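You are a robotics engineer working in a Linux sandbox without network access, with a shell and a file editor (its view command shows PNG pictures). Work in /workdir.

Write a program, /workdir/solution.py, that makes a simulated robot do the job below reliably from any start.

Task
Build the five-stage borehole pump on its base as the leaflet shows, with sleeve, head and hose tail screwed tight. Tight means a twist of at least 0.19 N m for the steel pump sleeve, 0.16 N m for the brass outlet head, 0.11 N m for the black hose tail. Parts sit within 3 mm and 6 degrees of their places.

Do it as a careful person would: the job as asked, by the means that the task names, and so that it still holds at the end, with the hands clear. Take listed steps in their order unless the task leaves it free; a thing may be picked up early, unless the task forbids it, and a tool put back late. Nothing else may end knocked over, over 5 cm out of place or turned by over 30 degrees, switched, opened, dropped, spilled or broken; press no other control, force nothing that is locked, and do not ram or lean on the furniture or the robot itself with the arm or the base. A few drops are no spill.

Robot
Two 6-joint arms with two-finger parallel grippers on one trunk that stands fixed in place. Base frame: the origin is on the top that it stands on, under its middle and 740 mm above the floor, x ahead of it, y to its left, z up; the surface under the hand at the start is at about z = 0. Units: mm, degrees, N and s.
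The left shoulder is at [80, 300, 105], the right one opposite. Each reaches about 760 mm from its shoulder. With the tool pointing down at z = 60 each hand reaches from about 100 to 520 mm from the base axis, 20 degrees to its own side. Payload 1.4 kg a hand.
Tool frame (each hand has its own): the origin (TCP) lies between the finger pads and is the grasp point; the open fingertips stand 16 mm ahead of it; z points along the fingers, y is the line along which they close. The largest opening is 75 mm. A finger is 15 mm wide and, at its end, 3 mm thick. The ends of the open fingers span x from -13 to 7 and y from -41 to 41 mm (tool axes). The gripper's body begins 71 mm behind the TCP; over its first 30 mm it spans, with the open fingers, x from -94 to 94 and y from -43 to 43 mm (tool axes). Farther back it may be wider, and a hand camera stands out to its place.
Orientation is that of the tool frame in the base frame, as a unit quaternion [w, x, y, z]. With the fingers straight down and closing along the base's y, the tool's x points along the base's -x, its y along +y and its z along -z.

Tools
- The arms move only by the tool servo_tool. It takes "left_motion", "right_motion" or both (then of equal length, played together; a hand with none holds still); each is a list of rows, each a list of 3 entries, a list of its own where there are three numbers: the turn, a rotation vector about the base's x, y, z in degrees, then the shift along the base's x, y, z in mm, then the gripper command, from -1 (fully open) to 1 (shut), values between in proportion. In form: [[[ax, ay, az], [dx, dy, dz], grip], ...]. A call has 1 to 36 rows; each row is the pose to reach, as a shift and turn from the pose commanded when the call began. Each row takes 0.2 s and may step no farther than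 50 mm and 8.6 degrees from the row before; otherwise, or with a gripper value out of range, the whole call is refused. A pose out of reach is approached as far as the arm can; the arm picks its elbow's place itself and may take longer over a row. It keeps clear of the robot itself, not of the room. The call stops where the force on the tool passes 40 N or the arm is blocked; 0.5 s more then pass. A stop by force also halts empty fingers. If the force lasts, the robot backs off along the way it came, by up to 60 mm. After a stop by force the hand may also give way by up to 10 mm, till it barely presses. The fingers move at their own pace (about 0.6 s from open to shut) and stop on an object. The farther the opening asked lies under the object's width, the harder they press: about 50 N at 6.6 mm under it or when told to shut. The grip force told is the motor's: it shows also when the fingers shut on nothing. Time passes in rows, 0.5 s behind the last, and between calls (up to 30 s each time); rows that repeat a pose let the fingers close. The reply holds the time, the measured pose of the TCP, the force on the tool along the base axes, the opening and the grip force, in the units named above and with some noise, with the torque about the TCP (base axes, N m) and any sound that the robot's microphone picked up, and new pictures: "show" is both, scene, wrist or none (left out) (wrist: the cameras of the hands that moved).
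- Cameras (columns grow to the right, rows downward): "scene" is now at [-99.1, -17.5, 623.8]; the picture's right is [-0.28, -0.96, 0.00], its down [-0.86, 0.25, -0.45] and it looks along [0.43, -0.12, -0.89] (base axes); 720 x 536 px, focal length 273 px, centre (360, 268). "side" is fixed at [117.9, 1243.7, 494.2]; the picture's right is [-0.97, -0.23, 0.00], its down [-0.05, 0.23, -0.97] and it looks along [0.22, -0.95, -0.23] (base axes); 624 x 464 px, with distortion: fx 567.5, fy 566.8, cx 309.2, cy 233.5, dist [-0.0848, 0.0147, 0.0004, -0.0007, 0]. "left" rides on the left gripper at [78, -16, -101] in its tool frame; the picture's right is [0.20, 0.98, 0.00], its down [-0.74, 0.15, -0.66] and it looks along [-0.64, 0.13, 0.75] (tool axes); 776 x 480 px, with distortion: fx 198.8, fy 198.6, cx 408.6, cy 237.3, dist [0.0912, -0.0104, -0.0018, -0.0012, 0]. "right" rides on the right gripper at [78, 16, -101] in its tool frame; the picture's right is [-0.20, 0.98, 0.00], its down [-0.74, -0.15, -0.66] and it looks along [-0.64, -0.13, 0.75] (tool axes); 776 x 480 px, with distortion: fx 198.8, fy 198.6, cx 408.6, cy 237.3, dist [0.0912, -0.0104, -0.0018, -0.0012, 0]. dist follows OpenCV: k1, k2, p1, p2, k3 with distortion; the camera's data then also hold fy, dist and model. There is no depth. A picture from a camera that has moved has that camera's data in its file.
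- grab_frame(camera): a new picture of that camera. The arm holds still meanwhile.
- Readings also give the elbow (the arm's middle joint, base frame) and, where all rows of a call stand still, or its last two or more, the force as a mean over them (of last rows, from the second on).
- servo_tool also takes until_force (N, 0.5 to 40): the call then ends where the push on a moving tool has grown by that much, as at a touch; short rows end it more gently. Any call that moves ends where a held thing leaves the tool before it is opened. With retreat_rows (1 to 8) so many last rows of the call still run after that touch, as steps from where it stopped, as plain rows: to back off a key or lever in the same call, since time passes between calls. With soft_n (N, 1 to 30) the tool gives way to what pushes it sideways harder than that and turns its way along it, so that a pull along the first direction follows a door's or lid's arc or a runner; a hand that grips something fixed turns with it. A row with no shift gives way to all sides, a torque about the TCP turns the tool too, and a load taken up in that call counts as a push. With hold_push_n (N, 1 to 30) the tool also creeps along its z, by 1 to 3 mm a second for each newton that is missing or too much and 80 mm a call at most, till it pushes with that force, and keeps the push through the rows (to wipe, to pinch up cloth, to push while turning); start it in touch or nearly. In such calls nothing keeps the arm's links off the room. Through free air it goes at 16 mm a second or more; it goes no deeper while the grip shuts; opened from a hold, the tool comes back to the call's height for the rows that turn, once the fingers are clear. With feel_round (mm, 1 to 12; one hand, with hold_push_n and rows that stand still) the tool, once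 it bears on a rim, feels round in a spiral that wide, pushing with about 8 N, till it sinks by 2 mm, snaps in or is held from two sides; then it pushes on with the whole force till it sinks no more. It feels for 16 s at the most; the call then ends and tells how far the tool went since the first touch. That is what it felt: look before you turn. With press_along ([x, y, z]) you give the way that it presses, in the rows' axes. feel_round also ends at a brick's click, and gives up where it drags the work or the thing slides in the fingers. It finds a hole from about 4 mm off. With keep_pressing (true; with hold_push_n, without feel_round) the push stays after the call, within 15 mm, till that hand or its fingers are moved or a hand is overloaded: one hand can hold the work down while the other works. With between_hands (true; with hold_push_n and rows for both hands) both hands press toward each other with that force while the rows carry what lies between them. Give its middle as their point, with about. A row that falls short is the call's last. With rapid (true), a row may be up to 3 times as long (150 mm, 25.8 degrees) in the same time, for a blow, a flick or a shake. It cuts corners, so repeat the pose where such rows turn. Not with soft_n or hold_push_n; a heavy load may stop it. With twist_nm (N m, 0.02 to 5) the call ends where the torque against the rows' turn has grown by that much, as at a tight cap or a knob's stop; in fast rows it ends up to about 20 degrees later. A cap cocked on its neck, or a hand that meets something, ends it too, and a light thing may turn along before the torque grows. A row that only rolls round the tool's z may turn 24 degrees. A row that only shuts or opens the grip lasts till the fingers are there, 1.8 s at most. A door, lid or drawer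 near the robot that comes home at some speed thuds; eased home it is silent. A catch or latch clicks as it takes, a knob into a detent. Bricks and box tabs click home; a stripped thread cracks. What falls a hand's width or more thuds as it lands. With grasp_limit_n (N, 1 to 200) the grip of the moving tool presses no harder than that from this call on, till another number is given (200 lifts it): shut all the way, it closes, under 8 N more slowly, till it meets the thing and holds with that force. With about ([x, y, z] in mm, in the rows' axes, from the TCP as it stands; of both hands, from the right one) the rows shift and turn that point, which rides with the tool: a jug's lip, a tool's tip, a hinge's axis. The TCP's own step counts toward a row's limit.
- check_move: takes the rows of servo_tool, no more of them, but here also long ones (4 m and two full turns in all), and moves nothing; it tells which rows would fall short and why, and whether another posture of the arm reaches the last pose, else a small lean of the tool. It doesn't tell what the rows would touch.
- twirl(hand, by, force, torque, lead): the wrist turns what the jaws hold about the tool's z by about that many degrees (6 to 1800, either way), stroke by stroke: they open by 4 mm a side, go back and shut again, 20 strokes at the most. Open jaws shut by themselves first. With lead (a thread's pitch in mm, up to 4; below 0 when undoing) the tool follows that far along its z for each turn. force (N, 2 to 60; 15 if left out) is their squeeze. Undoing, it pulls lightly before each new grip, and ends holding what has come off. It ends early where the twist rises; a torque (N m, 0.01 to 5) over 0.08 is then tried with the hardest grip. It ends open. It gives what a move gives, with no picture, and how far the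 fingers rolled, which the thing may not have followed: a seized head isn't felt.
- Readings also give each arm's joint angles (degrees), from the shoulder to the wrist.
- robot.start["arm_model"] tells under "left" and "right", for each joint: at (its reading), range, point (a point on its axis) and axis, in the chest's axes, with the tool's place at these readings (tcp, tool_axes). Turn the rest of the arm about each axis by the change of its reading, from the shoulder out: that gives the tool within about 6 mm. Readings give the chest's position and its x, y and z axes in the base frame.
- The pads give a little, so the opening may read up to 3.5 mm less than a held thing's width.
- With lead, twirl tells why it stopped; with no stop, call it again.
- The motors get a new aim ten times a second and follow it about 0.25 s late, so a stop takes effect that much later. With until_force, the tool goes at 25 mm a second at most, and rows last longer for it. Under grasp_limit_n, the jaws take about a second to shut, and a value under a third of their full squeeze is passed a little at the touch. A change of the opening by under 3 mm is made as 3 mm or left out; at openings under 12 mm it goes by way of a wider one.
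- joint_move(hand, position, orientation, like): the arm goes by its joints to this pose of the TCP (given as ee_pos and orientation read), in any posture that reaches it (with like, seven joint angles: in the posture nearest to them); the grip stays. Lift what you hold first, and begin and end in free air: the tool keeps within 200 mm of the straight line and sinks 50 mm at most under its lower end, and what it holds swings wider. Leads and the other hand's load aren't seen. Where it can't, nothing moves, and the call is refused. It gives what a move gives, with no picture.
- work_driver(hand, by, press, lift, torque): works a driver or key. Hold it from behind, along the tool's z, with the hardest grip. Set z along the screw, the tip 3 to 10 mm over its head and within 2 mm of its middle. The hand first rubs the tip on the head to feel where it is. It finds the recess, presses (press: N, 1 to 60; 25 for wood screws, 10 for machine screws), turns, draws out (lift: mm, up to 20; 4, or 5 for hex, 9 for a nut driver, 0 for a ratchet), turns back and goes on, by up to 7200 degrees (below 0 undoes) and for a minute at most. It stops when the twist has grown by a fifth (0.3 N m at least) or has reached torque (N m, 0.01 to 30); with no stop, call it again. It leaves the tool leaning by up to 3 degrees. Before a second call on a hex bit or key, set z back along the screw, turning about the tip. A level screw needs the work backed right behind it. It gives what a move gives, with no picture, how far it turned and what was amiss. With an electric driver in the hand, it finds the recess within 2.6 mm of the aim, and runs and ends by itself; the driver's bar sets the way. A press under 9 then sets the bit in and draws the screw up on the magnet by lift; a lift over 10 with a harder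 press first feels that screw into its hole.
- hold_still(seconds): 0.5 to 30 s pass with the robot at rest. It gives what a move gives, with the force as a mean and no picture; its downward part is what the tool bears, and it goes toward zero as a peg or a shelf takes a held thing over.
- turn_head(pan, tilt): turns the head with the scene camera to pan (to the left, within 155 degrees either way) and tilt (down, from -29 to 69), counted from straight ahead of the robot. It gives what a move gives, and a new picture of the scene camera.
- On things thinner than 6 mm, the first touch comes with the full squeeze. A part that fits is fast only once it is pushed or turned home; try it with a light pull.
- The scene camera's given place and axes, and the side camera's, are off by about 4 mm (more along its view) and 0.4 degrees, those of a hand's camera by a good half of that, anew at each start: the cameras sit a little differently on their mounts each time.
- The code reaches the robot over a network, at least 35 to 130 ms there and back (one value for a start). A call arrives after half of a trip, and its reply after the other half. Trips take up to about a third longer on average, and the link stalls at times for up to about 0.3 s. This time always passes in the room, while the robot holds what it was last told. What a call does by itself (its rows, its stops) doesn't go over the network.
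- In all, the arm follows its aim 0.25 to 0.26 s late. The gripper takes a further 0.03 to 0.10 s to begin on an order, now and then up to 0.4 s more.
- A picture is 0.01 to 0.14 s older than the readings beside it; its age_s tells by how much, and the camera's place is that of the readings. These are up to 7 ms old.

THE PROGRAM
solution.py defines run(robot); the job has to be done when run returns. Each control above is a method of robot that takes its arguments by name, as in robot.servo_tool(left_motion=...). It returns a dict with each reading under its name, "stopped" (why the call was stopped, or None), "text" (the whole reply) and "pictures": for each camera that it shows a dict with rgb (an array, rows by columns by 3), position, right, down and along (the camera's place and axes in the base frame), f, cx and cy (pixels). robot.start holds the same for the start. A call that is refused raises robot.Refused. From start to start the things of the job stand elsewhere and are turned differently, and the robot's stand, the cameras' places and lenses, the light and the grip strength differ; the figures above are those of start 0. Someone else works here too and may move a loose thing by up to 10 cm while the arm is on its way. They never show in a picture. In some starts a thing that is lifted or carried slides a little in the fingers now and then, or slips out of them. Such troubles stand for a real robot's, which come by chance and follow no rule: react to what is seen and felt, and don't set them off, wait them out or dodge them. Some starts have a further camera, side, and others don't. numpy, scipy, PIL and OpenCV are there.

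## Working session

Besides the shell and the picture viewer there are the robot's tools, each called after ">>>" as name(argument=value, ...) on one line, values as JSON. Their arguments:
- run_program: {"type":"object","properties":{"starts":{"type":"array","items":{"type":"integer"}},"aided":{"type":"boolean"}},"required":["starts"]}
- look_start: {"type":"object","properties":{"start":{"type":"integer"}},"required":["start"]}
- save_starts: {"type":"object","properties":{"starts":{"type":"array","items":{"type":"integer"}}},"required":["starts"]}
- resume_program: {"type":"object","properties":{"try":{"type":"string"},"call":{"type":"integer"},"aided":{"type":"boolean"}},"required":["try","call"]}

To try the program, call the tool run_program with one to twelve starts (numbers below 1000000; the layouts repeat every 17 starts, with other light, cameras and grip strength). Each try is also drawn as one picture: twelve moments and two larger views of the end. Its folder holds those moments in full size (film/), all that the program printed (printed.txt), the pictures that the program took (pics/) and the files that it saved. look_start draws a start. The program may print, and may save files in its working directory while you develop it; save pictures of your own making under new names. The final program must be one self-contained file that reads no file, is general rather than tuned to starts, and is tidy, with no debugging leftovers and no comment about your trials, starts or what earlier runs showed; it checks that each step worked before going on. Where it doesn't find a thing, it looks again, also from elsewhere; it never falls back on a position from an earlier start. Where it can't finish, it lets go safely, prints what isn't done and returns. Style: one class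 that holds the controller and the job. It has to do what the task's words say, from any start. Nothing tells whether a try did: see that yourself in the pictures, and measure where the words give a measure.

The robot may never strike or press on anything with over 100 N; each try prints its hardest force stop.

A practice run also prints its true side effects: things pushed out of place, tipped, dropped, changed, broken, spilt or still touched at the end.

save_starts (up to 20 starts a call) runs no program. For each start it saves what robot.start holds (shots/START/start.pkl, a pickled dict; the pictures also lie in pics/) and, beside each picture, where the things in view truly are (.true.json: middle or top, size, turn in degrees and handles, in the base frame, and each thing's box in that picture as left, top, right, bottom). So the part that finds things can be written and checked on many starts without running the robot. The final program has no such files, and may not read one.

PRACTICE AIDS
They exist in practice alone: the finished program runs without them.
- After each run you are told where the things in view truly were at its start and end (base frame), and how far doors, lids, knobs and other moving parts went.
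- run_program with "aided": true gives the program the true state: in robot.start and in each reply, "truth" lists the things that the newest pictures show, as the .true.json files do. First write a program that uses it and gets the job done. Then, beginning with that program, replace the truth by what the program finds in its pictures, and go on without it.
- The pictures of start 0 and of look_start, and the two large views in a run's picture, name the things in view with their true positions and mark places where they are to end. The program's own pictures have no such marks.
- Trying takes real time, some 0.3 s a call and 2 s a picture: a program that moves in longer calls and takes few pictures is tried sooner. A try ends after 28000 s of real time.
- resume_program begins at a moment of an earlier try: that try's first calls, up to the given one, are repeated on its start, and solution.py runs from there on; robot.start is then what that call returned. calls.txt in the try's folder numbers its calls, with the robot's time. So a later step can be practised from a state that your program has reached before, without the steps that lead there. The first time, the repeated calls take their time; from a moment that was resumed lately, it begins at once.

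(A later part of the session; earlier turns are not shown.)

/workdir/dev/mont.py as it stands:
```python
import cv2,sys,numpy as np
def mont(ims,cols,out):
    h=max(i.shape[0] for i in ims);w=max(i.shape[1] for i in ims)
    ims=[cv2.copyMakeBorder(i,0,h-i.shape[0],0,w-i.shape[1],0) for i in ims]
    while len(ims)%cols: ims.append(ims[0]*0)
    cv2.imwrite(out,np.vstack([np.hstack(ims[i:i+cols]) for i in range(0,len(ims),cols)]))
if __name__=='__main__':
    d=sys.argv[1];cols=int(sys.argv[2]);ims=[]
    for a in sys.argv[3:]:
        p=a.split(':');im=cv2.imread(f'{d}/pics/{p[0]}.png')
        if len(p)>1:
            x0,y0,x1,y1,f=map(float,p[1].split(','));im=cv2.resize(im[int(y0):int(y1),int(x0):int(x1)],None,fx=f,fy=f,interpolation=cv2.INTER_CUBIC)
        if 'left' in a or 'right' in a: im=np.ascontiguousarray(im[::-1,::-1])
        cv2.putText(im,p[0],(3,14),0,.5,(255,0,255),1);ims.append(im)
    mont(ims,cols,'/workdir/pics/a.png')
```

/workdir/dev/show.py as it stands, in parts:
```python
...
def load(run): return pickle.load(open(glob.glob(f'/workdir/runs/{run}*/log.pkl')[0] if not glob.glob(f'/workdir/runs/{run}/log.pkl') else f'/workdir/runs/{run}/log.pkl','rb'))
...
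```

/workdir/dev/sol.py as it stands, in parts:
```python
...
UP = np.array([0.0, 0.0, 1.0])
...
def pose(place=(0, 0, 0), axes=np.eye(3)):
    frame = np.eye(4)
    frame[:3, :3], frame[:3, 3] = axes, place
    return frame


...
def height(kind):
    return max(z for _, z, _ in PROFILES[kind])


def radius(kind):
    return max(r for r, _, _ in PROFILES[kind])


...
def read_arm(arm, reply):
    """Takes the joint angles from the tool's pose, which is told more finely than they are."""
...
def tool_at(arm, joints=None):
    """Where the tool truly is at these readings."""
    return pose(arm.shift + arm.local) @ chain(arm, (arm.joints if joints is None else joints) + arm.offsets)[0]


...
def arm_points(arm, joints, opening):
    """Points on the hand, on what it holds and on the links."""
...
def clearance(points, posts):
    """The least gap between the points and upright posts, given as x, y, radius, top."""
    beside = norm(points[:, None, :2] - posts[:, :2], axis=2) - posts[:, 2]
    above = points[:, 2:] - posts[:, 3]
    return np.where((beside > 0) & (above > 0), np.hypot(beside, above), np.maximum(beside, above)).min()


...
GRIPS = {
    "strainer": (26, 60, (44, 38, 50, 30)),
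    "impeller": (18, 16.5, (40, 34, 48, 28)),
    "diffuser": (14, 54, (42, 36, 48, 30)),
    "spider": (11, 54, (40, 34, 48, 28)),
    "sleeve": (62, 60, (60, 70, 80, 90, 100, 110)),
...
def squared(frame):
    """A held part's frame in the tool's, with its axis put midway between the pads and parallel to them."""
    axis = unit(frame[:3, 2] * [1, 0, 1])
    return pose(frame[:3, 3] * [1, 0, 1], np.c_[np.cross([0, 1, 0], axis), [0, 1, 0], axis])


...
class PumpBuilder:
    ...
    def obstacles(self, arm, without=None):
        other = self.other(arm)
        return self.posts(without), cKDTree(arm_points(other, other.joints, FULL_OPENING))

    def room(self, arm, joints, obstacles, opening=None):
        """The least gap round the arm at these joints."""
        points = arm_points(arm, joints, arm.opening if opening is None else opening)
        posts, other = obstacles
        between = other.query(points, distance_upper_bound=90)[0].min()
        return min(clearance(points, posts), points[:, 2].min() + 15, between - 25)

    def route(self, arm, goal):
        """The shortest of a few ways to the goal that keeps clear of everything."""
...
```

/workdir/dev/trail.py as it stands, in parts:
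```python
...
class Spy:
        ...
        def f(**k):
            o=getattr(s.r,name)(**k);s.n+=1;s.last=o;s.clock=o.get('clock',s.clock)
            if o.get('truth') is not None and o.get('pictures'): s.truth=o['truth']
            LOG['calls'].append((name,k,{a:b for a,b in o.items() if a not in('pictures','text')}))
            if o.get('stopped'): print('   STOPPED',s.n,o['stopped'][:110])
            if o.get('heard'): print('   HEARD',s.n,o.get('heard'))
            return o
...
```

View /workdir/pics/a.png

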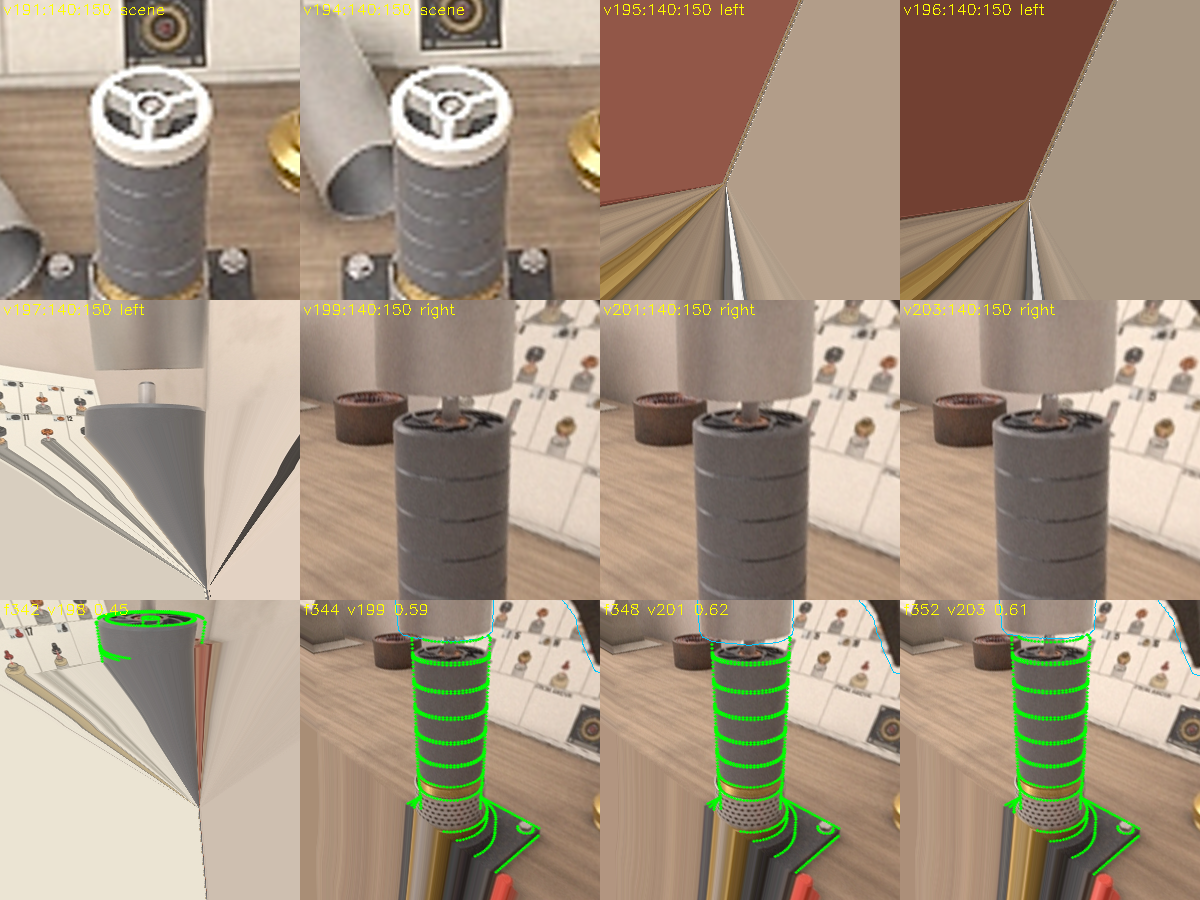

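```bash
cd /workdir/dev; cat src/c_arm.py; cat trail.py | cut -c1-220; cat t71.py | cut -c1-200
```

```text
# ---------------------------------------------------------------- the arms

FRICTION_LAG = np.array([0.36, 0.06, 0.97, 1.08, 0.75, 0.64])  # degrees that each unloaded joint trails its command
STIFFNESS = np.radians([80, 80, 80, 10, 10, 10]) * 1000  # N mm a degree
PARKED = np.array([-15.0, -45, 100, 55, 90, 0])
PAD = np.array([1.0, 0, 8])  # where the pads take hold, in the tool frame
FULL_OPENING = 75.0

# A finger's outline as the hand's camera sees it: x, thickness, z.
FINGER_EDGE = np.array([(-30.7, 0.6, -16), (-15.2, -0.2, 2.1), (-3.9, -0.2, 14.2), (5.9, 0, 14.7),
                        (6.9, 2.3, 14.3), (7.05, 7.1, -12.8), (7.2, 12.05, -25.3)])
FINGER_KNEE = np.vstack([box([7.2], [0, 7.2], [-13]), box([-31], [0, 7.2], [-16])])
FINGER_BLOCKS = (np.vstack([box([7, -4], [0, 2.5], [14.7]), box([-15], [0], [2]), FINGER_KNEE]),
                 np.vstack([FINGER_KNEE, box([7.5, -45], [0, 24], [-50]), box([7.5, -94], [0, 24], [-62])]))
BODY_BLOCKS = (box([-94, -48, -2], [-68, -23, 23, 68], [-62, -100]), box([-74, -14], [-30, 30], [-100, -150, -200]))
BALL = unit(box([-1, 0, 1], [-1, 0, 1], [-1, 0, 1]))


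def make_arm(name, start):
    model = start["arm_model"][name]
    chest = pose(start["chest position"], Rotation.from_matrix(np.transpose(start["chest axes"])).as_matrix())
    real = norm(model["axis"], axis=1) > 0.5
    tool = pose(model["tcp"], Rotation.from_matrix(np.transpose(model["tool_axes"])).as_matrix())
    arm = SimpleNamespace(name=name, real=real, zero=np.array(model["at"])[real], tool=chest @ tool,
                          limits=np.array(model["range"])[real], points=apply(chest, np.array(model["point"])[real]),
                          axes=unit(np.array(model["axis"])[real]) @ chest[:3, :3].T,
                          offsets=np.zeros(6), shift=np.zeros(3), sights=[],
                          local=np.zeros(3), grip=-1.0, held=None)
    read_arm(arm, start)
    arm.aim = arm.joints.copy()
    arm.mount = inv(chain(arm, arm.joints)[0]) @ make_view(start["pictures"][name]).frame
    return arm


def read_arm(arm, reply):
    """Takes the joint angles from the tool's pose, which is told more finely than they are."""
    angles = np.array(reply[arm.name + "_joint angles"])[arm.real]
    axes = Rotation.from_quat(np.roll(reply[arm.name + "_orientation"], -1)).as_matrix()
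    exact = solve(arm, pose(reply[arm.name + "_ee_pos"], axes), angles)
    arm.joints = angles if exact is None or abs(exact - angles).max() > 1 else exact
    arm.opening = reply[arm.name + "_opening"]
    arm.force, arm.moment = np.array(reply[arm.name + "_force"]), np.array(reply[arm.name + "_moment"])


def chain(arm, joints):
    """The tool's frame, and each joint's place and axis, by the arm's own model."""
    frame, places, axes = np.eye(4), [], []
    for point, axis, turn in zip(arm.points, arm.axes, joints - arm.zero):
        places.append(frame[:3, :3] @ point + frame[:3, 3])
        axes.append(frame[:3, :3] @ axis)
        turned = rot(axis * turn)
        frame = frame @ pose(point - turned @ point, turned)
    return frame @ arm.tool, np.array(places), np.array(axes)


def solve(arm, target, joints):
    for _ in range(20):
        tool, places, axes = chain(arm, joints)
        error = np.r_[target[:3, 3] - tool[:3, 3], 200 * cv2.Rodrigues(target[:3, :3] @ tool[:3, :3].T)[0][:, 0]]
        if norm(error) < 0.03:
            return joints
        slopes = np.c_[np.cross(axes, tool[:3, 3] - places), 200 * axes].T
        step = np.degrees(np.linalg.solve(slopes.T @ slopes + 25 * np.eye(6), slopes.T @ error))
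        joints = joints + step * min(1, 30 / abs(step).max())
    return None


def tool_at(arm, joints=None):
    """Where the tool truly is at these readings."""
    return pose(arm.shift + arm.local) @ chain(arm, (arm.joints if joints is None else joints) + arm.offsets)[0]


def joints_for(arm, target, near=None, margin=4.0):
    """The readings at which the tool is truly at the target, or None if it is out of reach."""
    if near is None:
        wrist = apply(target, (-44, 0, -166)) - arm.points[0]
        if not 60 < norm(wrist[:2]) < 600:
            return None
        near = np.array([bearing(wrist) * np.sign(arm.axes[0][2]), 10, 100, 30, 90, 0])
    joints = solve(arm, pose(-arm.shift - arm.local) @ target, near + arm.offsets)
    if joints is None:
        return None
    joints = joints - arm.offsets
    inside = (joints > arm.limits[:, 0] + margin).all() and (joints < arm.limits[:, 1] - margin).all()
    return joints if inside and joints[2] > 20 + margin else None


def command_for(arm, joints, sense):
    """The command that leaves the joints here, after moving in that sense."""
    tool, places, axes = chain(arm, joints)
    lag = FRICTION_LAG + [0, 0.003 * norm((places[4] - places[1])[:2]), 0, 0, 0, 0]
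    weight = WEIGHTS.get(arm.held.kind, 0) if arm.held else 0
    return joints + lag * sense + np.cross(axes, tool[:3, 3] - places)[:, 2] * weight / STIFFNESS


def calibrate(arm):
    """Fits the joints' offsets to where the hand's camera was found to be."""
    def misfit(guess):
        arm.offsets, arm.shift = guess[:6], np.r_[guess[6:], 0]
        errors = [root @ offset(seen, tool_at(arm, joints) @ arm.mount @ anchor)
                  for joints, anchor, seen, root in arm.sights]
        return np.r_[np.concatenate(errors), guess / [1.5, 1.5, 1.5, 4, 4, 4, 10, 10]]

    misfit(least_squares(misfit, np.r_[arm.offsets, arm.shift[:2]], loss="soft_l1", f_scale=2).x)


def hand_blocks(arm, opening):
    """Convex blocks that make up the hand, in the tool frame; the camera and its stalk come last."""
    fingers = [block * [1, side, 1] + [0, side * opening / 2, 0] for block in FINGER_BLOCKS for side in (-1, 1)]
    camera = apply(arm.mount, box([-14, 14], [-14, 14], [-32, 4]))
    stalk = np.vstack([apply(arm.mount, box([-6, 6], [-6, 6], [-20])), box([-20], [-8, 8], [-135, -115])])
    return fingers + list(BODY_BLOCKS) + [camera, stalk]


def link_blocks(arm):
    """Blocks round the arm's foot and links, in the base frame."""
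    places = chain(arm, arm.joints + arm.offsets)[1] + arm.shift
    foot = places[0] * [1, 1, 0]
    links = [np.vstack([first + 48 * BALL, last + 48 * BALL]) for first, last in zip(places, places[1:])]
    return links + [foot + box([-42, 42], [-105, 105], [0, 20])]


def arm_points(arm, joints, opening):
    """Points on the hand, on what it holds and on the links."""
    tool, places, axes = chain(arm, joints + arm.offsets)
    motor = places[4] + 25 * axes[4] * np.sign(axes[4] @ (places[4] - places[5]))
    spine = [*np.linspace(places[2], places[3], 4), motor]
    points = [apply(tool, hand_points(arm, opening))] + [place + 43 * BALL for place in spine]
    if arm.held:
        points.append(rims(arm.held.kind, tool @ arm.held.frame)[:, ::3].reshape(-1, 3))
    return np.vstack(points) + arm.shift


def filled(block):
    """The block's corners and points between them."""
    return np.vstack([block[:, None] * share + block * (1 - share) for share in (0, 0.25, 0.5)]).reshape(-1, 3)


@lru_cache(None)
def sparse(corners):
    points = filled(np.reshape(corners, (-1, 3)))
    return np.vstack([np.reshape(corners, (-1, 3)), points[np.unique(points // 22, axis=0, return_index=True)[1]]])


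def hand_points(arm, opening):
    return np.vstack([sparse(tuple(block.ravel())) for block in hand_blocks(arm, round(opening))])


def clearance(points, posts):
    """The least gap between the points and upright posts, given as x, y, radius, top."""
    beside = norm(points[:, None, :2] - posts[:, :2], axis=2) - posts[:, 2]
    above = points[:, 2:] - posts[:, 3]
    return np.where((beside > 0) & (above > 0), np.hypot(beside, above), np.maximum(beside, above)).min()



# ======================= practice only =======================
import pickle,time,sys,traceback,copy,os,glob
np.set_printoptions(precision=1,suppress=True,linewidth=220)
KIND={'strainer ring':'strainer','orange stage impeller':'impeller','grey diffuser':'diffuser','white bearing spider':'spider','red check valve':'valve','steel pump sleeve':'sleeve','brass outlet head':'head','black hose
LOG=dict(views=[],finds=[],calls=[],marks=[],first=0)
_find=find
def find(view,model,prior,slack,turns=(np.zeros(3),),tries=4):
    r=_find(view,model,prior,slack,turns,tries)
    if hasattr(view,'no'):
        LOG['finds'].append(dict(view=view.no,frame=view.frame.copy(),hidden=cv2.imencode('.png',view.hidden)[1],model=model,prior=prior.copy(),slack=slack,turns=turns,tries=tries,res=copy.copy(r)))
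    return r
class Spy:
    def __init__(s,robot): s.r=robot;s.start=robot.start;s.n=0;s.truth=None;s.clock=robot.start.get('clock',0);s.Refused=robot.Refused
    def __getattr__(s,name):
        def f(**k):
            o=getattr(s.r,name)(**k);s.n+=1;s.last=o;s.clock=o.get('clock',s.clock)
            if o.get('truth') is not None and o.get('pictures'): s.truth=o['truth']
            LOG['calls'].append((name,k,{a:b for a,b in o.items() if a not in('pictures','text')}))
            if o.get('stopped'): print('   STOPPED',s.n,o['stopped'][:110])
            if o.get('heard'): print('   HEARD',s.n,o.get('heard'))
            return o
        return f
class Dev(PumpBuilder):
    def look(s,arm=None):
        v=super().look(arm);v.no=len(LOG['views']);v.cam=arm.name if arm else 'scene'
        LOG['views'].append(dict(png=cv2.imencode('.jpg',v.rgb.astype(np.uint8),[1,97,cv2.IMWRITE_JPEG_SAMPLING_FACTOR,cv2.IMWRITE_JPEG_SAMPLING_FACTOR_444])[1],cam=v.cam,call=s.robot.n,frame=v.frame.copy(),focal=v.focal
        return v
    def say(s,*a): print(f'[{s.robot.n} {s.robot.clock:.0f}s v{len(LOG["views"])-1} f{len(LOG["finds"])-1}]',*a,flush=True)
    def where(s,arm):
        p=s.part_at(arm) if arm.held else tool_at(arm);R=rot(-UP*s.facing(arm))
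        return f"{arm.name[0]} {R@(p[:3,3]-s.base[:3,3])} tilt {np.degrees(R@p[:3,2])[:2] if arm.held else ''} F {R@arm.force} o {arm.opening}"
    def true(s,kind=None,near=30):
        T=[t for t in s.robot.truth or [] if norm(np.array(t['centre'][:2])-s.base[:2,3])<near and (kind is None or KIND.get(t['name'])==kind)]
        return ' '.join(f"TRUE {KIND.get(t['name'],t['name'])[:4]} {t['centre'][:2]} {t['foot_top_z']} y{t['yaw']} t{t['tilt']}" for t in sorted(T,key=lambda t:t['foot_top_z'][1])[-1:])
    def truly(s,kind,spot):
        T=[t for t in s.robot.truth or [] if KIND.get(t['name'])==kind]
        t=min(T,key=lambda t:norm(np.array(t['centre'][:2])-spot[:2]),default=None)
        return t and f"TRUE {t['centre']} y{t['yaw']} t{t['tilt']}"
    def keep(s):
        pickle.dump(({k:v for k,v in s.__dict__.items() if k!='robot'},s.robot.n),open(f'state_{s.robot.n}_{s.robot.clock:.2f}.pkl','wb'))
    def dump(s): pickle.dump(LOG,open('log.pkl','wb'))
def run(robot):
    sys.stdout=open('out.txt','w',buffering=1)
    if 'arm_model' in robot.start and robot.start.get('clock',0)<1: d=Dev(Spy(robot))
    else:
        d=Dev.__new__(Dev);d.robot=Spy(robot);no=os.getcwd().split('start')[-1].split('_')[0]
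        f=min(glob.glob(f'/workdir/runs/*_start{no}/state_*_*.pkl'),key=lambda f:abs(float(f[:-4].split('_')[-1])-robot.start['clock']))
        st,n=pickle.load(open(f,'rb'));d.spins=0;d.last_seen=[];d.__dict__.update(st);d.robot.n=LOG['first']=n;print('resumed',f,robot.start['clock'])
    t=time.time();c=time.process_time()
    try: experiment(d) if 'experiment' in globals() else d.build()
    except Exception: print(traceback.format_exc())
    finally: d.dump();print('sim',round(d.robot.clock),'real',round(time.time()-t),'cpu',round(time.process_time()-c))
def traced(name,after=None,before=None):
    f=getattr(PumpBuilder,name)
    def g(s,*a,**k):
        if before: before(s,*a,**k)
        r=f(s,*a,**k)
        if after: after(s,r,*a,**k)
        return r
    setattr(Dev,name,g)
def _advance(s):
    s.keep()
    s.say('=====',len(s.built)-2,s.unscrewed() and 'tighten' or s.remaining()[0][0],'DOUBT'*s.in_doubt,'REVERSED'*bool(s.reversed))
    try: PumpBuilder.advance(s)
    except RuntimeError as e: s.say('TROUBLE',e);s.dump();raise
Dev.advance=_advance
def _part(p): return f'{p.kind} {middle(p.kind,p.frame).round()} t{tilt_of(p.frame):.0f} b{bearing(p.frame[:3,2]):.0f} s{p.score:.2f}' if p else 'None'
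traced('glide',lambda s,r,arm,*a,**k: (not r and s.say('GLIDE FAILED',sys._getframe(2).f_code.co_name), k.get('touching') and getattr(s,'verbose',0) and s.say('    glide',s.where(arm))))
traced('travel',lambda s,r,arm,*a: not r and s.say('TRAVEL FAILED',sys._getframe(2).f_code.co_name))
traced('prepare',lambda s,r: s.say([(len(a.sights),a.offsets.round(1)) for a in s.arms],len(s.parts)))
traced('sight',lambda s,r,arm,*a: arm.held.kind in('head','tail') and s.say('   sight',s.where(arm),s.true(arm.held.kind)))
traced('pick',lambda s,r,way: r or s.say('PICK FAILED',way.arm.opening,'stuck'*way.stuck),lambda s,way: s.say(' pick',way.arm.name[0],f"h{np.degrees(np.arctan2(-way.grip[2,0]*way.end[2,2],-way.grip[2,2]*way.end[2,2])):.0
traced('locate',lambda s,r,arm,part,slack: (r is None or r.score<.5 or part.kind in s.dropped and slack>5) and s.say('  LOCATE',_part(r),s.truly(part.kind,middle(part.kind,part.frame))))
traced('set_down',lambda s,r,arm,*a: s.say(' SET DOWN',_part(s.parts[-1])))
traced('survey',lambda s,r,arm=None: arm and s.say(' HAND SURVEY',arm.name,len(s.parts)))
def _enter(s,arm,eyes,rim,rest): s.n0=s.robot.n
traced('enter',lambda s,r,arm,eyes,rim,depth: s.say(f'  enter {r} calls {s.robot.n-s.n0} rim {rim:.1f}',s.where(arm)),_enter)
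traced('lower',lambda s,r,arm,seat,*a: r or s.say(f'  LOWER FAILED {seat:.1f}',s.where(arm)))
traced('draw_off',lambda s,r,arm: s.say('  draw_off',r,s.where(arm)))
traced('inspect',lambda s,r,kind,rest,eyes=(): s.say('  inspect' if eyes else '  INSPECT',r and offset(r.frame,s.base@pose(UP*rest))[:5],r and round(r.score,2),s.true(kind)))
traced('stroke',lambda s,r,arm,grip,*a: s.say(f'   stroke {r[0]:.0f} tw {r[1]:.2f}',(tool_at(arm)@inv(grip))[:3,3]-s.base[:3,3]))
traced('take_hold',lambda s,r,arm,grip,level,swing,*a: swing<0 and s.say('   undo hold',(tool_at(arm)@inv(grip))[:3,3]-s.base[:3,3],arm.opening))
traced('screw',lambda s,r,kind: s.say('  screwed',kind,r[0].name,r[1]))
traced('unscrew',lambda s,r,kind: s.say('  unscrewed',s.where(r)))
traced('make_room',lambda s,r,part: s.say(' MAKE ROOM for',_part(part),'by',_part(r and r.part)))
"""t71.py RUN STATECALL VIEW.. : replay surveys"""
import pickle,glob,sys,numpy as np
import sol
from show import *
run=sys.argv[1];L=load(run)
st,n=pickle.load(open(glob.glob(f'/workdir/runs/{run}/state_{sys.argv[2]}_*')[0],'rb'))
d=PumpBuilder.__new__(PumpBuilder);d.__dict__.update(st)
P=lambda p:f'{p.kind} {spot_of(p)[:2].round()} t{tilt_of(p.frame):.0f} b{bearing(p.frame[:3,2]):.0f} s{p.score:.2f}'
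print([P(p) for p in d.parts])
sp=sol.spot_parts
def spy(view,kind,*a):
    r=sp(view,kind,*a);print('   ',[P(p) for p in sorted(r,key=lambda p:-p.score)[:4]]);return r
sol.spot_parts=spy
for no in map(int,sys.argv[3:]):
    d.look=lambda arm=None:view_of(L,no)
    cam=L['views'][no]['cam'];print(no,cam)
    d.survey(None if cam=='scene' else d.arms[cam=='right']);print([P(p) for p in d.parts])
```

```bash
cd /workdir/dev; sed -n 24,28p trail.py | cut -c200-520; cat > t78.py <<'E'
"""t78.py RUN STATECALL CALL VIEW: replay a route"""
import pickle,glob,sys,numpy as np
import sol
from show import *
run=sys.argv[1];L=load(run);call=int(sys.argv[3])
st,n=pickle.load(open(glob.glob(f'/workdir/runs/{run}/state_{sys.argv[2]}_*')[0],'rb'))
d=PumpBuilder.__new__(PumpBuilder);d.__dict__.update(st)
name,k,o=L['calls'][call-1];arm=d.arms['right_motion' in k]
read_arm(arm,o);goal=arm.joints.copy()
prev=[c for c in L['calls'][:call-1] if c[0]=='servo_tool'][-1][2]
for a in d.arms: read_arm(a,prev)
V=L['views'][int(sys.argv[4])];print(V.keys())
arm.held=V['arms'][arm is d.arms[1]].held if 'arms' in V else None
d.parts=[p for p in d.parts if p.kind!='sleeve']
ob=d.obstacles(arm);print(d.room(arm,arm.joints,ob),d.room(arm,goal,ob))
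path=d.route(arm,goal);print(arm.joints,*path,sep='\n')
last=arm.joints
pump=np.array([(*d.base[:2,3],radius(k)+1,z+height(k)) for k,z in d.built[1:]])
for g in path:
    for j in np.linspace(last,g,int(abs(g-last).max()/4)+2)[1:]:
        print(j.round(),round(d.room(arm,j,ob)),round(clearance(arm_points(arm,j,arm.opening),pump)),(tool_at(arm,j)@arm.held.frame)[:3,3].round())
    last=g
E
python3 t78.py 037_start206 537 547 196
```

```text
.copy(),focal=v.focal,centre=v.centre,dist=v.dist,hidden=cv2.imencode('.png',v.hidden)[1],truth=s.robot.truth,built=list(s.built),base=s.base))

dict_keys(['png', 'cam', 'call', 'frame', 'focal', 'centre', 'dist', 'hidden', 'truth', 'built', 'base'])
16.53585740695476 51.10619909942443
[24.59 43.44 52.68 58.74 84.34 49.16]
[24.59 28.44 52.68 58.74 84.34 49.16]
[ 48.21 -13.62 139.68 -48.61  93.91   0.61]Traceback (most recent call last):
  File "/workdir/dev/t78.py", line 21, in <module>
    print(j.round(),round(d.room(arm,j,ob)),round(clearance(arm_points(arm,j,arm.opening),pump)),(tool_at(arm,j)@arm.held.frame)[:3,3].round())
                                                                                                                 ^^^^^^^^^^^^^^
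AttributeError: 'NoneType' object has no attribute 'frame'
```

```bash
cd /workdir/dev; python3 - <<'E'
s=open('t78.py').read()
s=s.replace("arm.held=V['arms'][arm is d.arms[1]].held if 'arms' in V else None","""f=[f for f in L['finds'] if f['view']==int(sys.argv[4])][0];kind=sys.argv[5]
arm.held=SimpleNamespace(kind=kind,width=arm.opening,frame=squared(f['res'].frame@pose(-UP*GRIPS[kind][0])))""")
open('t78.py','w').write(s)
E
python3 t78.py 037_start206 537 547 196 sleeve; python3 - <<'E'
import sys;sys.path.insert(0,'/workdir/dev')
from show import *
L=load('037_start206');n,k,o=L['calls'][546]
for r in k['left_motion']: print(np.round(r[0]),np.round(r[1]))
print({a:b for a,b in o.items() if 'right' not in a and a!='truth'})
E
```

```text
dict_keys(['png', 'cam', 'call', 'frame', 'focal', 'centre', 'dist', 'hidden', 'truth', 'built', 'base'])
-4.826701446889707 15.002912987134403
[24.59 43.44 52.68 58.74 84.34 49.16]
[24.59 36.44 52.68 58.74 84.34 49.16]
[ 48.21 -13.62 139.68 -48.61  93.91   0.61]
[25. 40. 53. 59. 84. 49.] 10 34 [468.  17. 116.]
[25. 36. 53. 59. 84. 49.] 16 48 [467.  18. 143.]
[25. 35. 56. 55. 85. 47.] 18 43 [467.  13. 143.]
[26. 33. 59. 51. 85. 46.] 22 38 [467.   9. 142.]
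[27. 31. 62. 47. 85. 44.] 28 34 [466.   5. 142.]
[28. 29. 66. 43. 86. 42.] 29 29 [466.   1. 142.]
[29. 27. 69. 39. 86. 40.] 25 25 [465.  -3. 142.]
[30. 25. 72. 35. 86. 38.] 21 21 [465.  -7. 142.]
[31. 23. 75. 31. 87. 37.] 17 17 [464. -11. 143.]
[32. 22. 78. 27. 87. 35.] 14 14 [462. -14. 143.]
[32. 20. 82. 23. 88. 33.] 12 12 [461. -18. 144.]
[33. 18. 85. 19. 88. 31.] 11 11 [459. -21. 145.]
[34. 16. 88. 15. 88. 29.] 10 10 [457. -24. 147.]
[35. 14. 91. 11. 89. 28.] 8 8 [455. -27. 148.]
[36. 12. 95.  7. 89. 26.] 4 4 [452. -29. 150.]
[37. 10. 98.  3. 89. 24.] 2 2 [449. -31. 152.]
[ 38.   9. 101.  -1.  90.  22.] -1 -1 [446. -33. 154.]
[ 39.   7. 104.  -5.  90.  20.] 3 3 [443. -34. 156.]
[ 39.   5. 107.  -9.  90.  19.] 7 7 [439. -36. 159.]
[ 40.   3. 111. -13.  91.  17.] 6 6 [435. -36. 162.]
[ 41.   1. 114. -17.  91.  15.] 1 1 [430. -37. 165.]
[ 42.  -1. 117. -21.  91.  13.] 0 0 [426. -37. 168.]
[ 43.  -2. 120. -25.  92.  11.] 2 2 [421. -36. 171.]
[ 44.  -4. 124. -29.  92.  10.] 5 5 [415. -35. 175.]
[ 45.  -6. 127. -33.  92.   8.] 6 6 [410. -34. 178.]
[ 46.  -8. 130. -37.  93.   6.] 7 7 [404. -32. 182.]
[ 46. -10. 133. -41.  93.   4.] 10 10 [398. -29. 186.]
[ 47. -12. 136. -45.  94.   2.] 12 12 [391. -26. 189.]
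[ 48. -14. 140. -49.  94.   1.] 15 15 [384. -22. 193.]
[-1. -3.  0.] [-0.  0. 26.]
[-3. -6.  0.] [-1.  1. 52.]
[-4. -9.  0.] [-5.  3. 83.]
[ -4. -16.  -4.] [ -4. -11.  86.]
[ -4. -21.  -8.] [ -6. -23.  94.]
[ -4. -27. -11.] [-10. -33. 102.]
[ -5. -33. -14.] [-15. -43. 111.]
[ -5. -39. -17.] [-22. -52. 120.]
[ -5. -45. -20.] [-31. -59. 129.]
[ -5. -51. -22.] [-41. -65. 138.]
[ -5. -57. -24.] [-53. -69. 147.]
[ -5. -62. -26.] [-67. -71. 156.]
[ -5. -68. -27.] [-82. -72. 165.]
[ -5. -74. -28.] [-98. -70. 173.]
[ -5. -80. -29.] [-116.  -66.  181.]
[ -5. -85. -29.] [-134.  -61.  188.]
[ -5. -91. -29.] [-153.  -53.  194.]
[ -4. -95. -29.] [-167.  -46.  198.]
[ -4. -96. -29.] [-173.  -42.  199.]
[ -4. -96. -29.] [-173.  -42.  199.]
{'stopped': None, 'clock': 1409.4, 'left_ee_pos': [357.9, -17.1, 275.0], 'left_orientation': [0.719, 0.228, 0.583, -0.303], 'left_force': [1.1, -1.9, -2.0], 'left_moment': [0.03, 0.05, 0.03], 'left_opening': 59.5, 'left_finger_force': 50.7, 'left_joint angles': [48.2, -13.6, 0.0, 139.7, -48.6, 93.9, 0.6], 'left_elbow': [32.0, 331.9, 362.0], "left joints allow a turn about the tool's z of": [110.0, -110.0], 'chest position': [0.0, 0.0, 105.0], 'chest axes': [[1.0, 0.0, 0.0], [0.0, 1.0, 0.0], [0.0, 0.0, 1.0]], 'head pan, tilt': [0.0, 54.0], 'heard': 'thud'}
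```

```bash
cd /workdir/dev; grep -h -A1 HEARD ../runs/03[046]_start*/out.txt | grep -v "^--" | cut -c1-130 | head -50; echo; for f in ../runs/037_start*/out.txt; do grep -A1 HEARD $f | grep -v "^--" | grep -v -E "DROP" | awk -v f=$(echo $f | sed 's/.*start//;s/.out.txt//') '/HEARD/{h=$0;next}{if($0!~/slipped/)print f,h,substr($0,1,90)}'; done; grep -B3 -A3 STOPPED ../runs/037_start207/out.txt | cut -c1-190
```

```text
206    HEARD 547 thud [559 1451s v203 f352]   enter True calls 7 rim 177.3 l [ -0.1   2.4 166.5] tilt [-0.4  0.1
212    HEARD 592 thud [593 1675s v213 f480] ===== 12 sleeve DOUBT 
[336 822s v122 f216] ===== 8 diffuser  
[339 834s v123 f216]  pick r h42 c24 diffuser [ 516. -323.   10.] t0 b0 s1.61
[341 848s v124 f220]   LOCATE diffuser [ 513. -322.    7.] t1 b73 s0.75 TRUE [510.0, -314.0, 10.0] y-106.0 t0
   STOPPED 346 stopped in row 8 (right hand): the held thing left the tool; the commanded pose is now the measured one
[346 858s v124 f220] TROUBLE a part slipped out of the fingers
[349 866s v124 f220] ===== 8 diffuser  
[350 866s v125 f220]  pick r h42 c27 diffuser [ 539. -303.   10.] t0 b0 s1.64
--
[433 1076s v160 f288] PICK FAILED 74.8 
[435 1085s v161 f288]  pick r h142 c148 diffuser [ 143. -209.   10.] t179 b-84 s3.00
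[437 1103s v162 f292]   LOCATE diffuser [ 136. -204.   11.] t178 b-126 s0.85 TRUE [136.0, -196.0, 10.0] y169.0 t180
   STOPPED 448 stopped in row 13 (right hand): the held thing left the tool; the commanded pose is now the measured one
[448 1126s v163 f293] TROUBLE a part slipped out of the fingers
[451 1134s v163 f293] ===== 10 diffuser  
[452 1134s v164 f293]  pick l h42 c27 diffuser [ 260. -264.   10.] t0 b0 s1.72
--
[456 1156s v166 f297]  pick l h-130 c148 diffuser [ 266. -267.   11.] t177 b155 s3.00
[458 1180s v167 f301]   LOCATE diffuser [ 265. -267.   15.] t179 b165 s0.55 TRUE [256.0, -255.0, 10.0] y114.0 t180
[469 1212s v168 f302] GLIDE FAILED set_down
   STOPPED 470 stopped in row 9 (left hand): the force on the tool passed its limit at 42 N (the readings are from after the 
[470 1215s v168 f302] GLIDE FAILED set_down
[472 1218s v168 f302]  SET DOWN diffuser [400. 430.  27.] t90 b-51 s2.00
[474 1224s v169 f302]  pick l h42 c35 diffuser [450. 376.  10.] t0 b0 s1.35
--
[537 1429s v189 f339]   inspect [-0.4 -0.4  0.2  0.  -0.6] 3.0 TRUE diff [371.0, -20.0] [148.0, 167.0] y-27.0 t0
[537 1429s v189 f339] ===== 11 spider  
[540 1441s v190 f339]  pick l h40 c26 spider [628. 316.   6.] t0 b0 s1.60
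   STOPPED 551 stopped in row 9 (left hand): the held thing left the tool; the commanded pose is now the measured one
[551 1462s v193 f342] TROUBLE a part slipped out of the fingers
[554 1470s v193 f342] ===== 11 spider  
[555 1470s v194 f342]  pick l h40 c25 spider [615. 293.   6.] t0 b0 s1.59
```

```bash
cd /workdir/dev; awk -F'[[ ]' '$2>=734 && $2<=800' ../runs/037_start207/out.txt | cut -c1-170 | head -30; echo ==== 212;  awk -F'[[ ]' '$2>=586 && $2<=1100' ../runs/037_start212/out.txt | grep -v -E "stroke|sight" | cut -c1-170 | head -60
```

```text
[734 1848s v221 f386]  DROP head [406. -39. 303.]
[735 1849s v221 f386] TROUBLE a part slipped out of the fingers
[739 1858s v221 f386] ===== 13 head DOUBT 
[744 1866s v223 f392]   INSPECT None None 
[744 1866s v223 f392] ===== 13 head  
[747 1874s v224 f392]   LIES [([529.0, -37.0, 24.0], 126)] []
[749 1878s v225 f392]  HAND SURVEY right 3
[750 1883s v225 f392]  pick r h44 c24 head [527. -51.  19.] t0 b0 s1.03
[752 1889s v226 f398]   LOCATE head [536. -44.  25.] t127 b134 s0.56 TRUE [529.0, -37.0, 24.0] y-156.0 t126
[752 1889s v226 f398] PICK FAILED 75.0 
[754 1897s v227 f398]  pick l h-82 c115 head [536. -44.  24.] t127 b134 s3.00
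[756 1906s v228 f403]   LOCATE head [537. -44.  24.] t126 b134 s0.58 TRUE [529.0, -37.0, 24.0] y-156.0 t126
[767 1951s v229 f404]  SET DOWN head [400. 170.  19.] t0 b0 s2.00
[769 1956s v230 f404]  pick l h44 c21 head [390. 195.  19.] t0 b0 s1.71
[771 1963s v231 f408]   LOCATE head [397. 199.  16.] t1 b-46 s0.58 TRUE [392.0, 205.0, 19.0] y65.0 t0
[785 1983s v236 f415]    sight l [  0.5  -4.3 198.2] tilt [0.4 0.2] F [ 2.1 -0.1 -2.1] o 59.3 TRUE head [367.0, -23.0] [199.0, 238.0] y38.0 t1
[788 1986s v238 f419]    sight l [  1.    0.6 193. ] tilt [ 0.  -0.2] F [ 2.3  0.2 -2. ] o 59.3 TRUE head [371.0, -20.0] [194.0, 234.0] y39.0 t1
[791 1988s v240 f423]    sight l [  0.2   0.8 192.7] tilt [-0.4 -0.1] F [ 1.4 -0.7 -1.8] o 59.3 TRUE head [370.0, -20.0] [194.0, 233.0] y38.0 t1
[794 1991s v242 f427]    sight l [ -0.3  -0.2 184.5] tilt [0.8 0.1] F [ 1.3  0.7 -1.8] o 59.1 TRUE head [370.0, -20.0] [186.0, 224.0] y38.0 t0
[794 1991s v242 f427]   enter True calls 9 rim 187.5 l [ -0.3  -0.2 184.5] tilt [0.8 0.1] F [ 1.3  0.7 -1.8] o 59.1
[798 1996s v244 f432]   inspect [-0.2  0.1  0.8  0.1  0.8] 3.0 TRUE head [370.0, -20.0] [186.0, 224.0] y38.0 t0
[798 1996s v244 f432] ===== 14 tighten  
==== 212
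[588 1666s v213 f480]  DROP sleeve [374. -23. 306.]
[589 1666s v213 f480] TROUBLE a part slipped out of the fingers
[593 1675s v213 f480] ===== 12 sleeve DOUBT 
[597 1682s v215 f502]   INSPECT None None 
[597 1682s v215 f502] ===== 12 sleeve  
[600 1704s v216 f502]   LIES [([158.0, -362.0, 30.0], 90)] ['sleeve [ 160. -366.   30.] t90 b130 s1.06']
[600 1704s v216 f502]  pick r h70 c41 sleeve [ 160. -366.   30.] t90 b130 s1.06
[602 1712s v217 f507]   LOCATE sleeve [ 151. -360.   29.] t90 b129 s0.75 TRUE [158.0, -362.0, 30.0] y-141.0 t90
[612 1732s v219 f509] TRAVEL FAILED _travel
[612 1732s v219 f509] TROUBLE the hand can't bring it over the pump
[620 1752s v220 f510]  SET DOWN sleeve [ 410. -400.   30.] t90 b-124 s2.00
[621 1758s v220 f510] ===== 12 sleeve  
[622 1758s v221 f510]  pick r h60 c33 sleeve [ 415. -399.   30.] t90 b60 s1.58
[624 1768s v222 f515]   LOCATE sleeve [ 407. -396.   28.] t90 b56 s0.64 TRUE [411.0, -394.0, 30.0] y146.0 t90
[714 1970s v269 f606]   enter False calls 75 rim 177.3 r [  4.8   0.7 177.9] tilt [-1.8 -0. ] F [-0.3  0.1 -0.3] o 59.7
[714 1970s v269 f606] TROUBLE it doesn't find its way in
[718 1978s v269 f606]   draw_off True r [  0.5   0.7 193. ] tilt [-0.3 -0.1] F [-2.1  0.5 -3.9] o 59.7
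[724 1994s v270 f607]  SET DOWN sleeve [200.  60.  64.] t0 b0 s2.00
[725 1998s v270 f607] ===== 11 spider DOUBT 
[729 2005s v272 f615]   INSPECT [11.5 12.8 -0.3  1.1  0.3] 3.0 TRUE spid [384.0, -8.0] [167.0, 179.0] y152.0 t0
[731 2018s v272 f615]  pick r h40 c35 spider [386.  -8. 171.] t1 b-76 s3.00
[744 2045s v274 f617]  SET DOWN spider [ 400. -280.    6.] t0 b0 s2.00
[744 2045s v274 f617] ===== 11 spider  
[746 2049s v275 f617]  pick r h40 c20 spider [ 409. -280.    6.] t0 b0 s1.65
[764 2088s v282 f628]   enter True calls 4 rim 177.3 r [ -0.1   0.1 166.1] tilt [-0.4 -0.2] F [1.7 0.5 0. ] o 52.5
[768 2092s v284 f632]   inspect [ 0.1 -0.5  0.1  0.2  0.5] 3.0 TRUE spid [370.0, -20.0] [167.0, 179.0] y148.0 t0
[768 2092s v284 f632] ===== 12 sleeve  
[771 2103s v285 f632]  pick r h60 c20 sleeve [194.  62.  64.] t0 b0 s1.16
[773 2112s v286 f636]   LOCATE sleeve [202.  65.  67.] t1 b31 s0.72 TRUE [195.0, 62.0, 64.0] y-23.0 t180
[797 2164s v297 f655]   enter True calls 10 rim 177.3 r [ -1.4  -0.1 164.6] tilt [0.1 0.1] F [ 1.6  0.5 -2.1] o 59.4
[805 2176s v299 f659]   inspect [ 0.3 -0.1  1.2  0.3 -0.3] 3.0 TRUE slee [370.0, -20.0] [67.0, 194.0] y-52.0 t180
[805 2176s v299 f659] ===== 13 tighten  
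[912 2395s v300 f660]   screwed sleeve right 3.0277777777777772
[912 2395s v300 f660] ===== 13 head  
[914 2400s v301 f660]  pick r h44 c47 head [470. -82.  19.] t0 b0 s1.35
[940 2434s v314 f683]   enter True calls 12 rim 187.5 r [  0.6  -0.6 184.8] tilt [-1.3  0.1] F [ 0.8 -0.6 -1.9] o 59.1
[944 2439s v316 f689]   inspect [-0.7  0.1 -4.  -0.1  0.2] 3.0 TRUE head [370.0, -20.0] [181.0, 219.0] y178.0 t0
[950 2455s v318 f694]   INSPECT [-0.9 -0.  -5.6  0.5  1.3] 3.0 TRUE head [370.0, -20.0] [181.0, 219.0] y178.0 t0
[952 2464s v318 f694]  pick r h44 c49 head [374. -21. 197.] t1 b-22 s3.00
[965 2496s v320 f696]  SET DOWN head [ 400. -430.   19.] t0 b0 s2.00
[965 2496s v320 f696] ===== 13 head  REVERSED
[972 2509s v321 f697]    undo hold [ 0.1 -0.5 60.4] 59.7
[977 2525s v321 f697]    undo hold [ 0.4  0.2 61. ] 59.4
[983 2542s v321 f697]    undo hold [ 1.8 -0.1 61.5] 59.7
[988 2558s v321 f697]    undo hold [-0.  -0.  60.9] 59.4
[993 2574s v321 f697]    undo hold [ 2.6 -0.6 63.7] 59.4
[998 2591s v321 f697]    undo hold [ 1.2 -0.2 62.7] 59.4
[1005 2609s v321 f697]    undo hold [ 0.4 -0.4 63.5] 59.7
[1010 2625s v321 f697]    undo hold [ 1.   0.1 64.1] 59.4
[1015 2641s v321 f697]    undo hold [ 0.8  0.1 64.5] 59.4
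[1020 2657s v321 f697]    undo hold [ 1.  -0.  64.8] 59.4
[1026 2678s v321 f697]    undo hold [ 0.2 -0.3 65.6] 59.7
[1028 2690s v321 f697]   unscrewed r [-5.   0.3 90.9] tilt [ 2.5 -0.4] F [ 2.3 -0.9 -2.4] o 59.7
[1030 2699s v321 f697] TROUBLE a part slipped out of the fingers
[1035 2712s v321 f697] ===== 12 sleeve DOUBT 
[1039 2719s v323 f710]   INSPECT [-0.   0.4 -1.2  0.4  1.5] 3.0 TRUE slee [370.0, -20.0] [67.0, 194.0] y-87.0 t180
[1039 2719s v323 f710] ===== 13 tighten  
```

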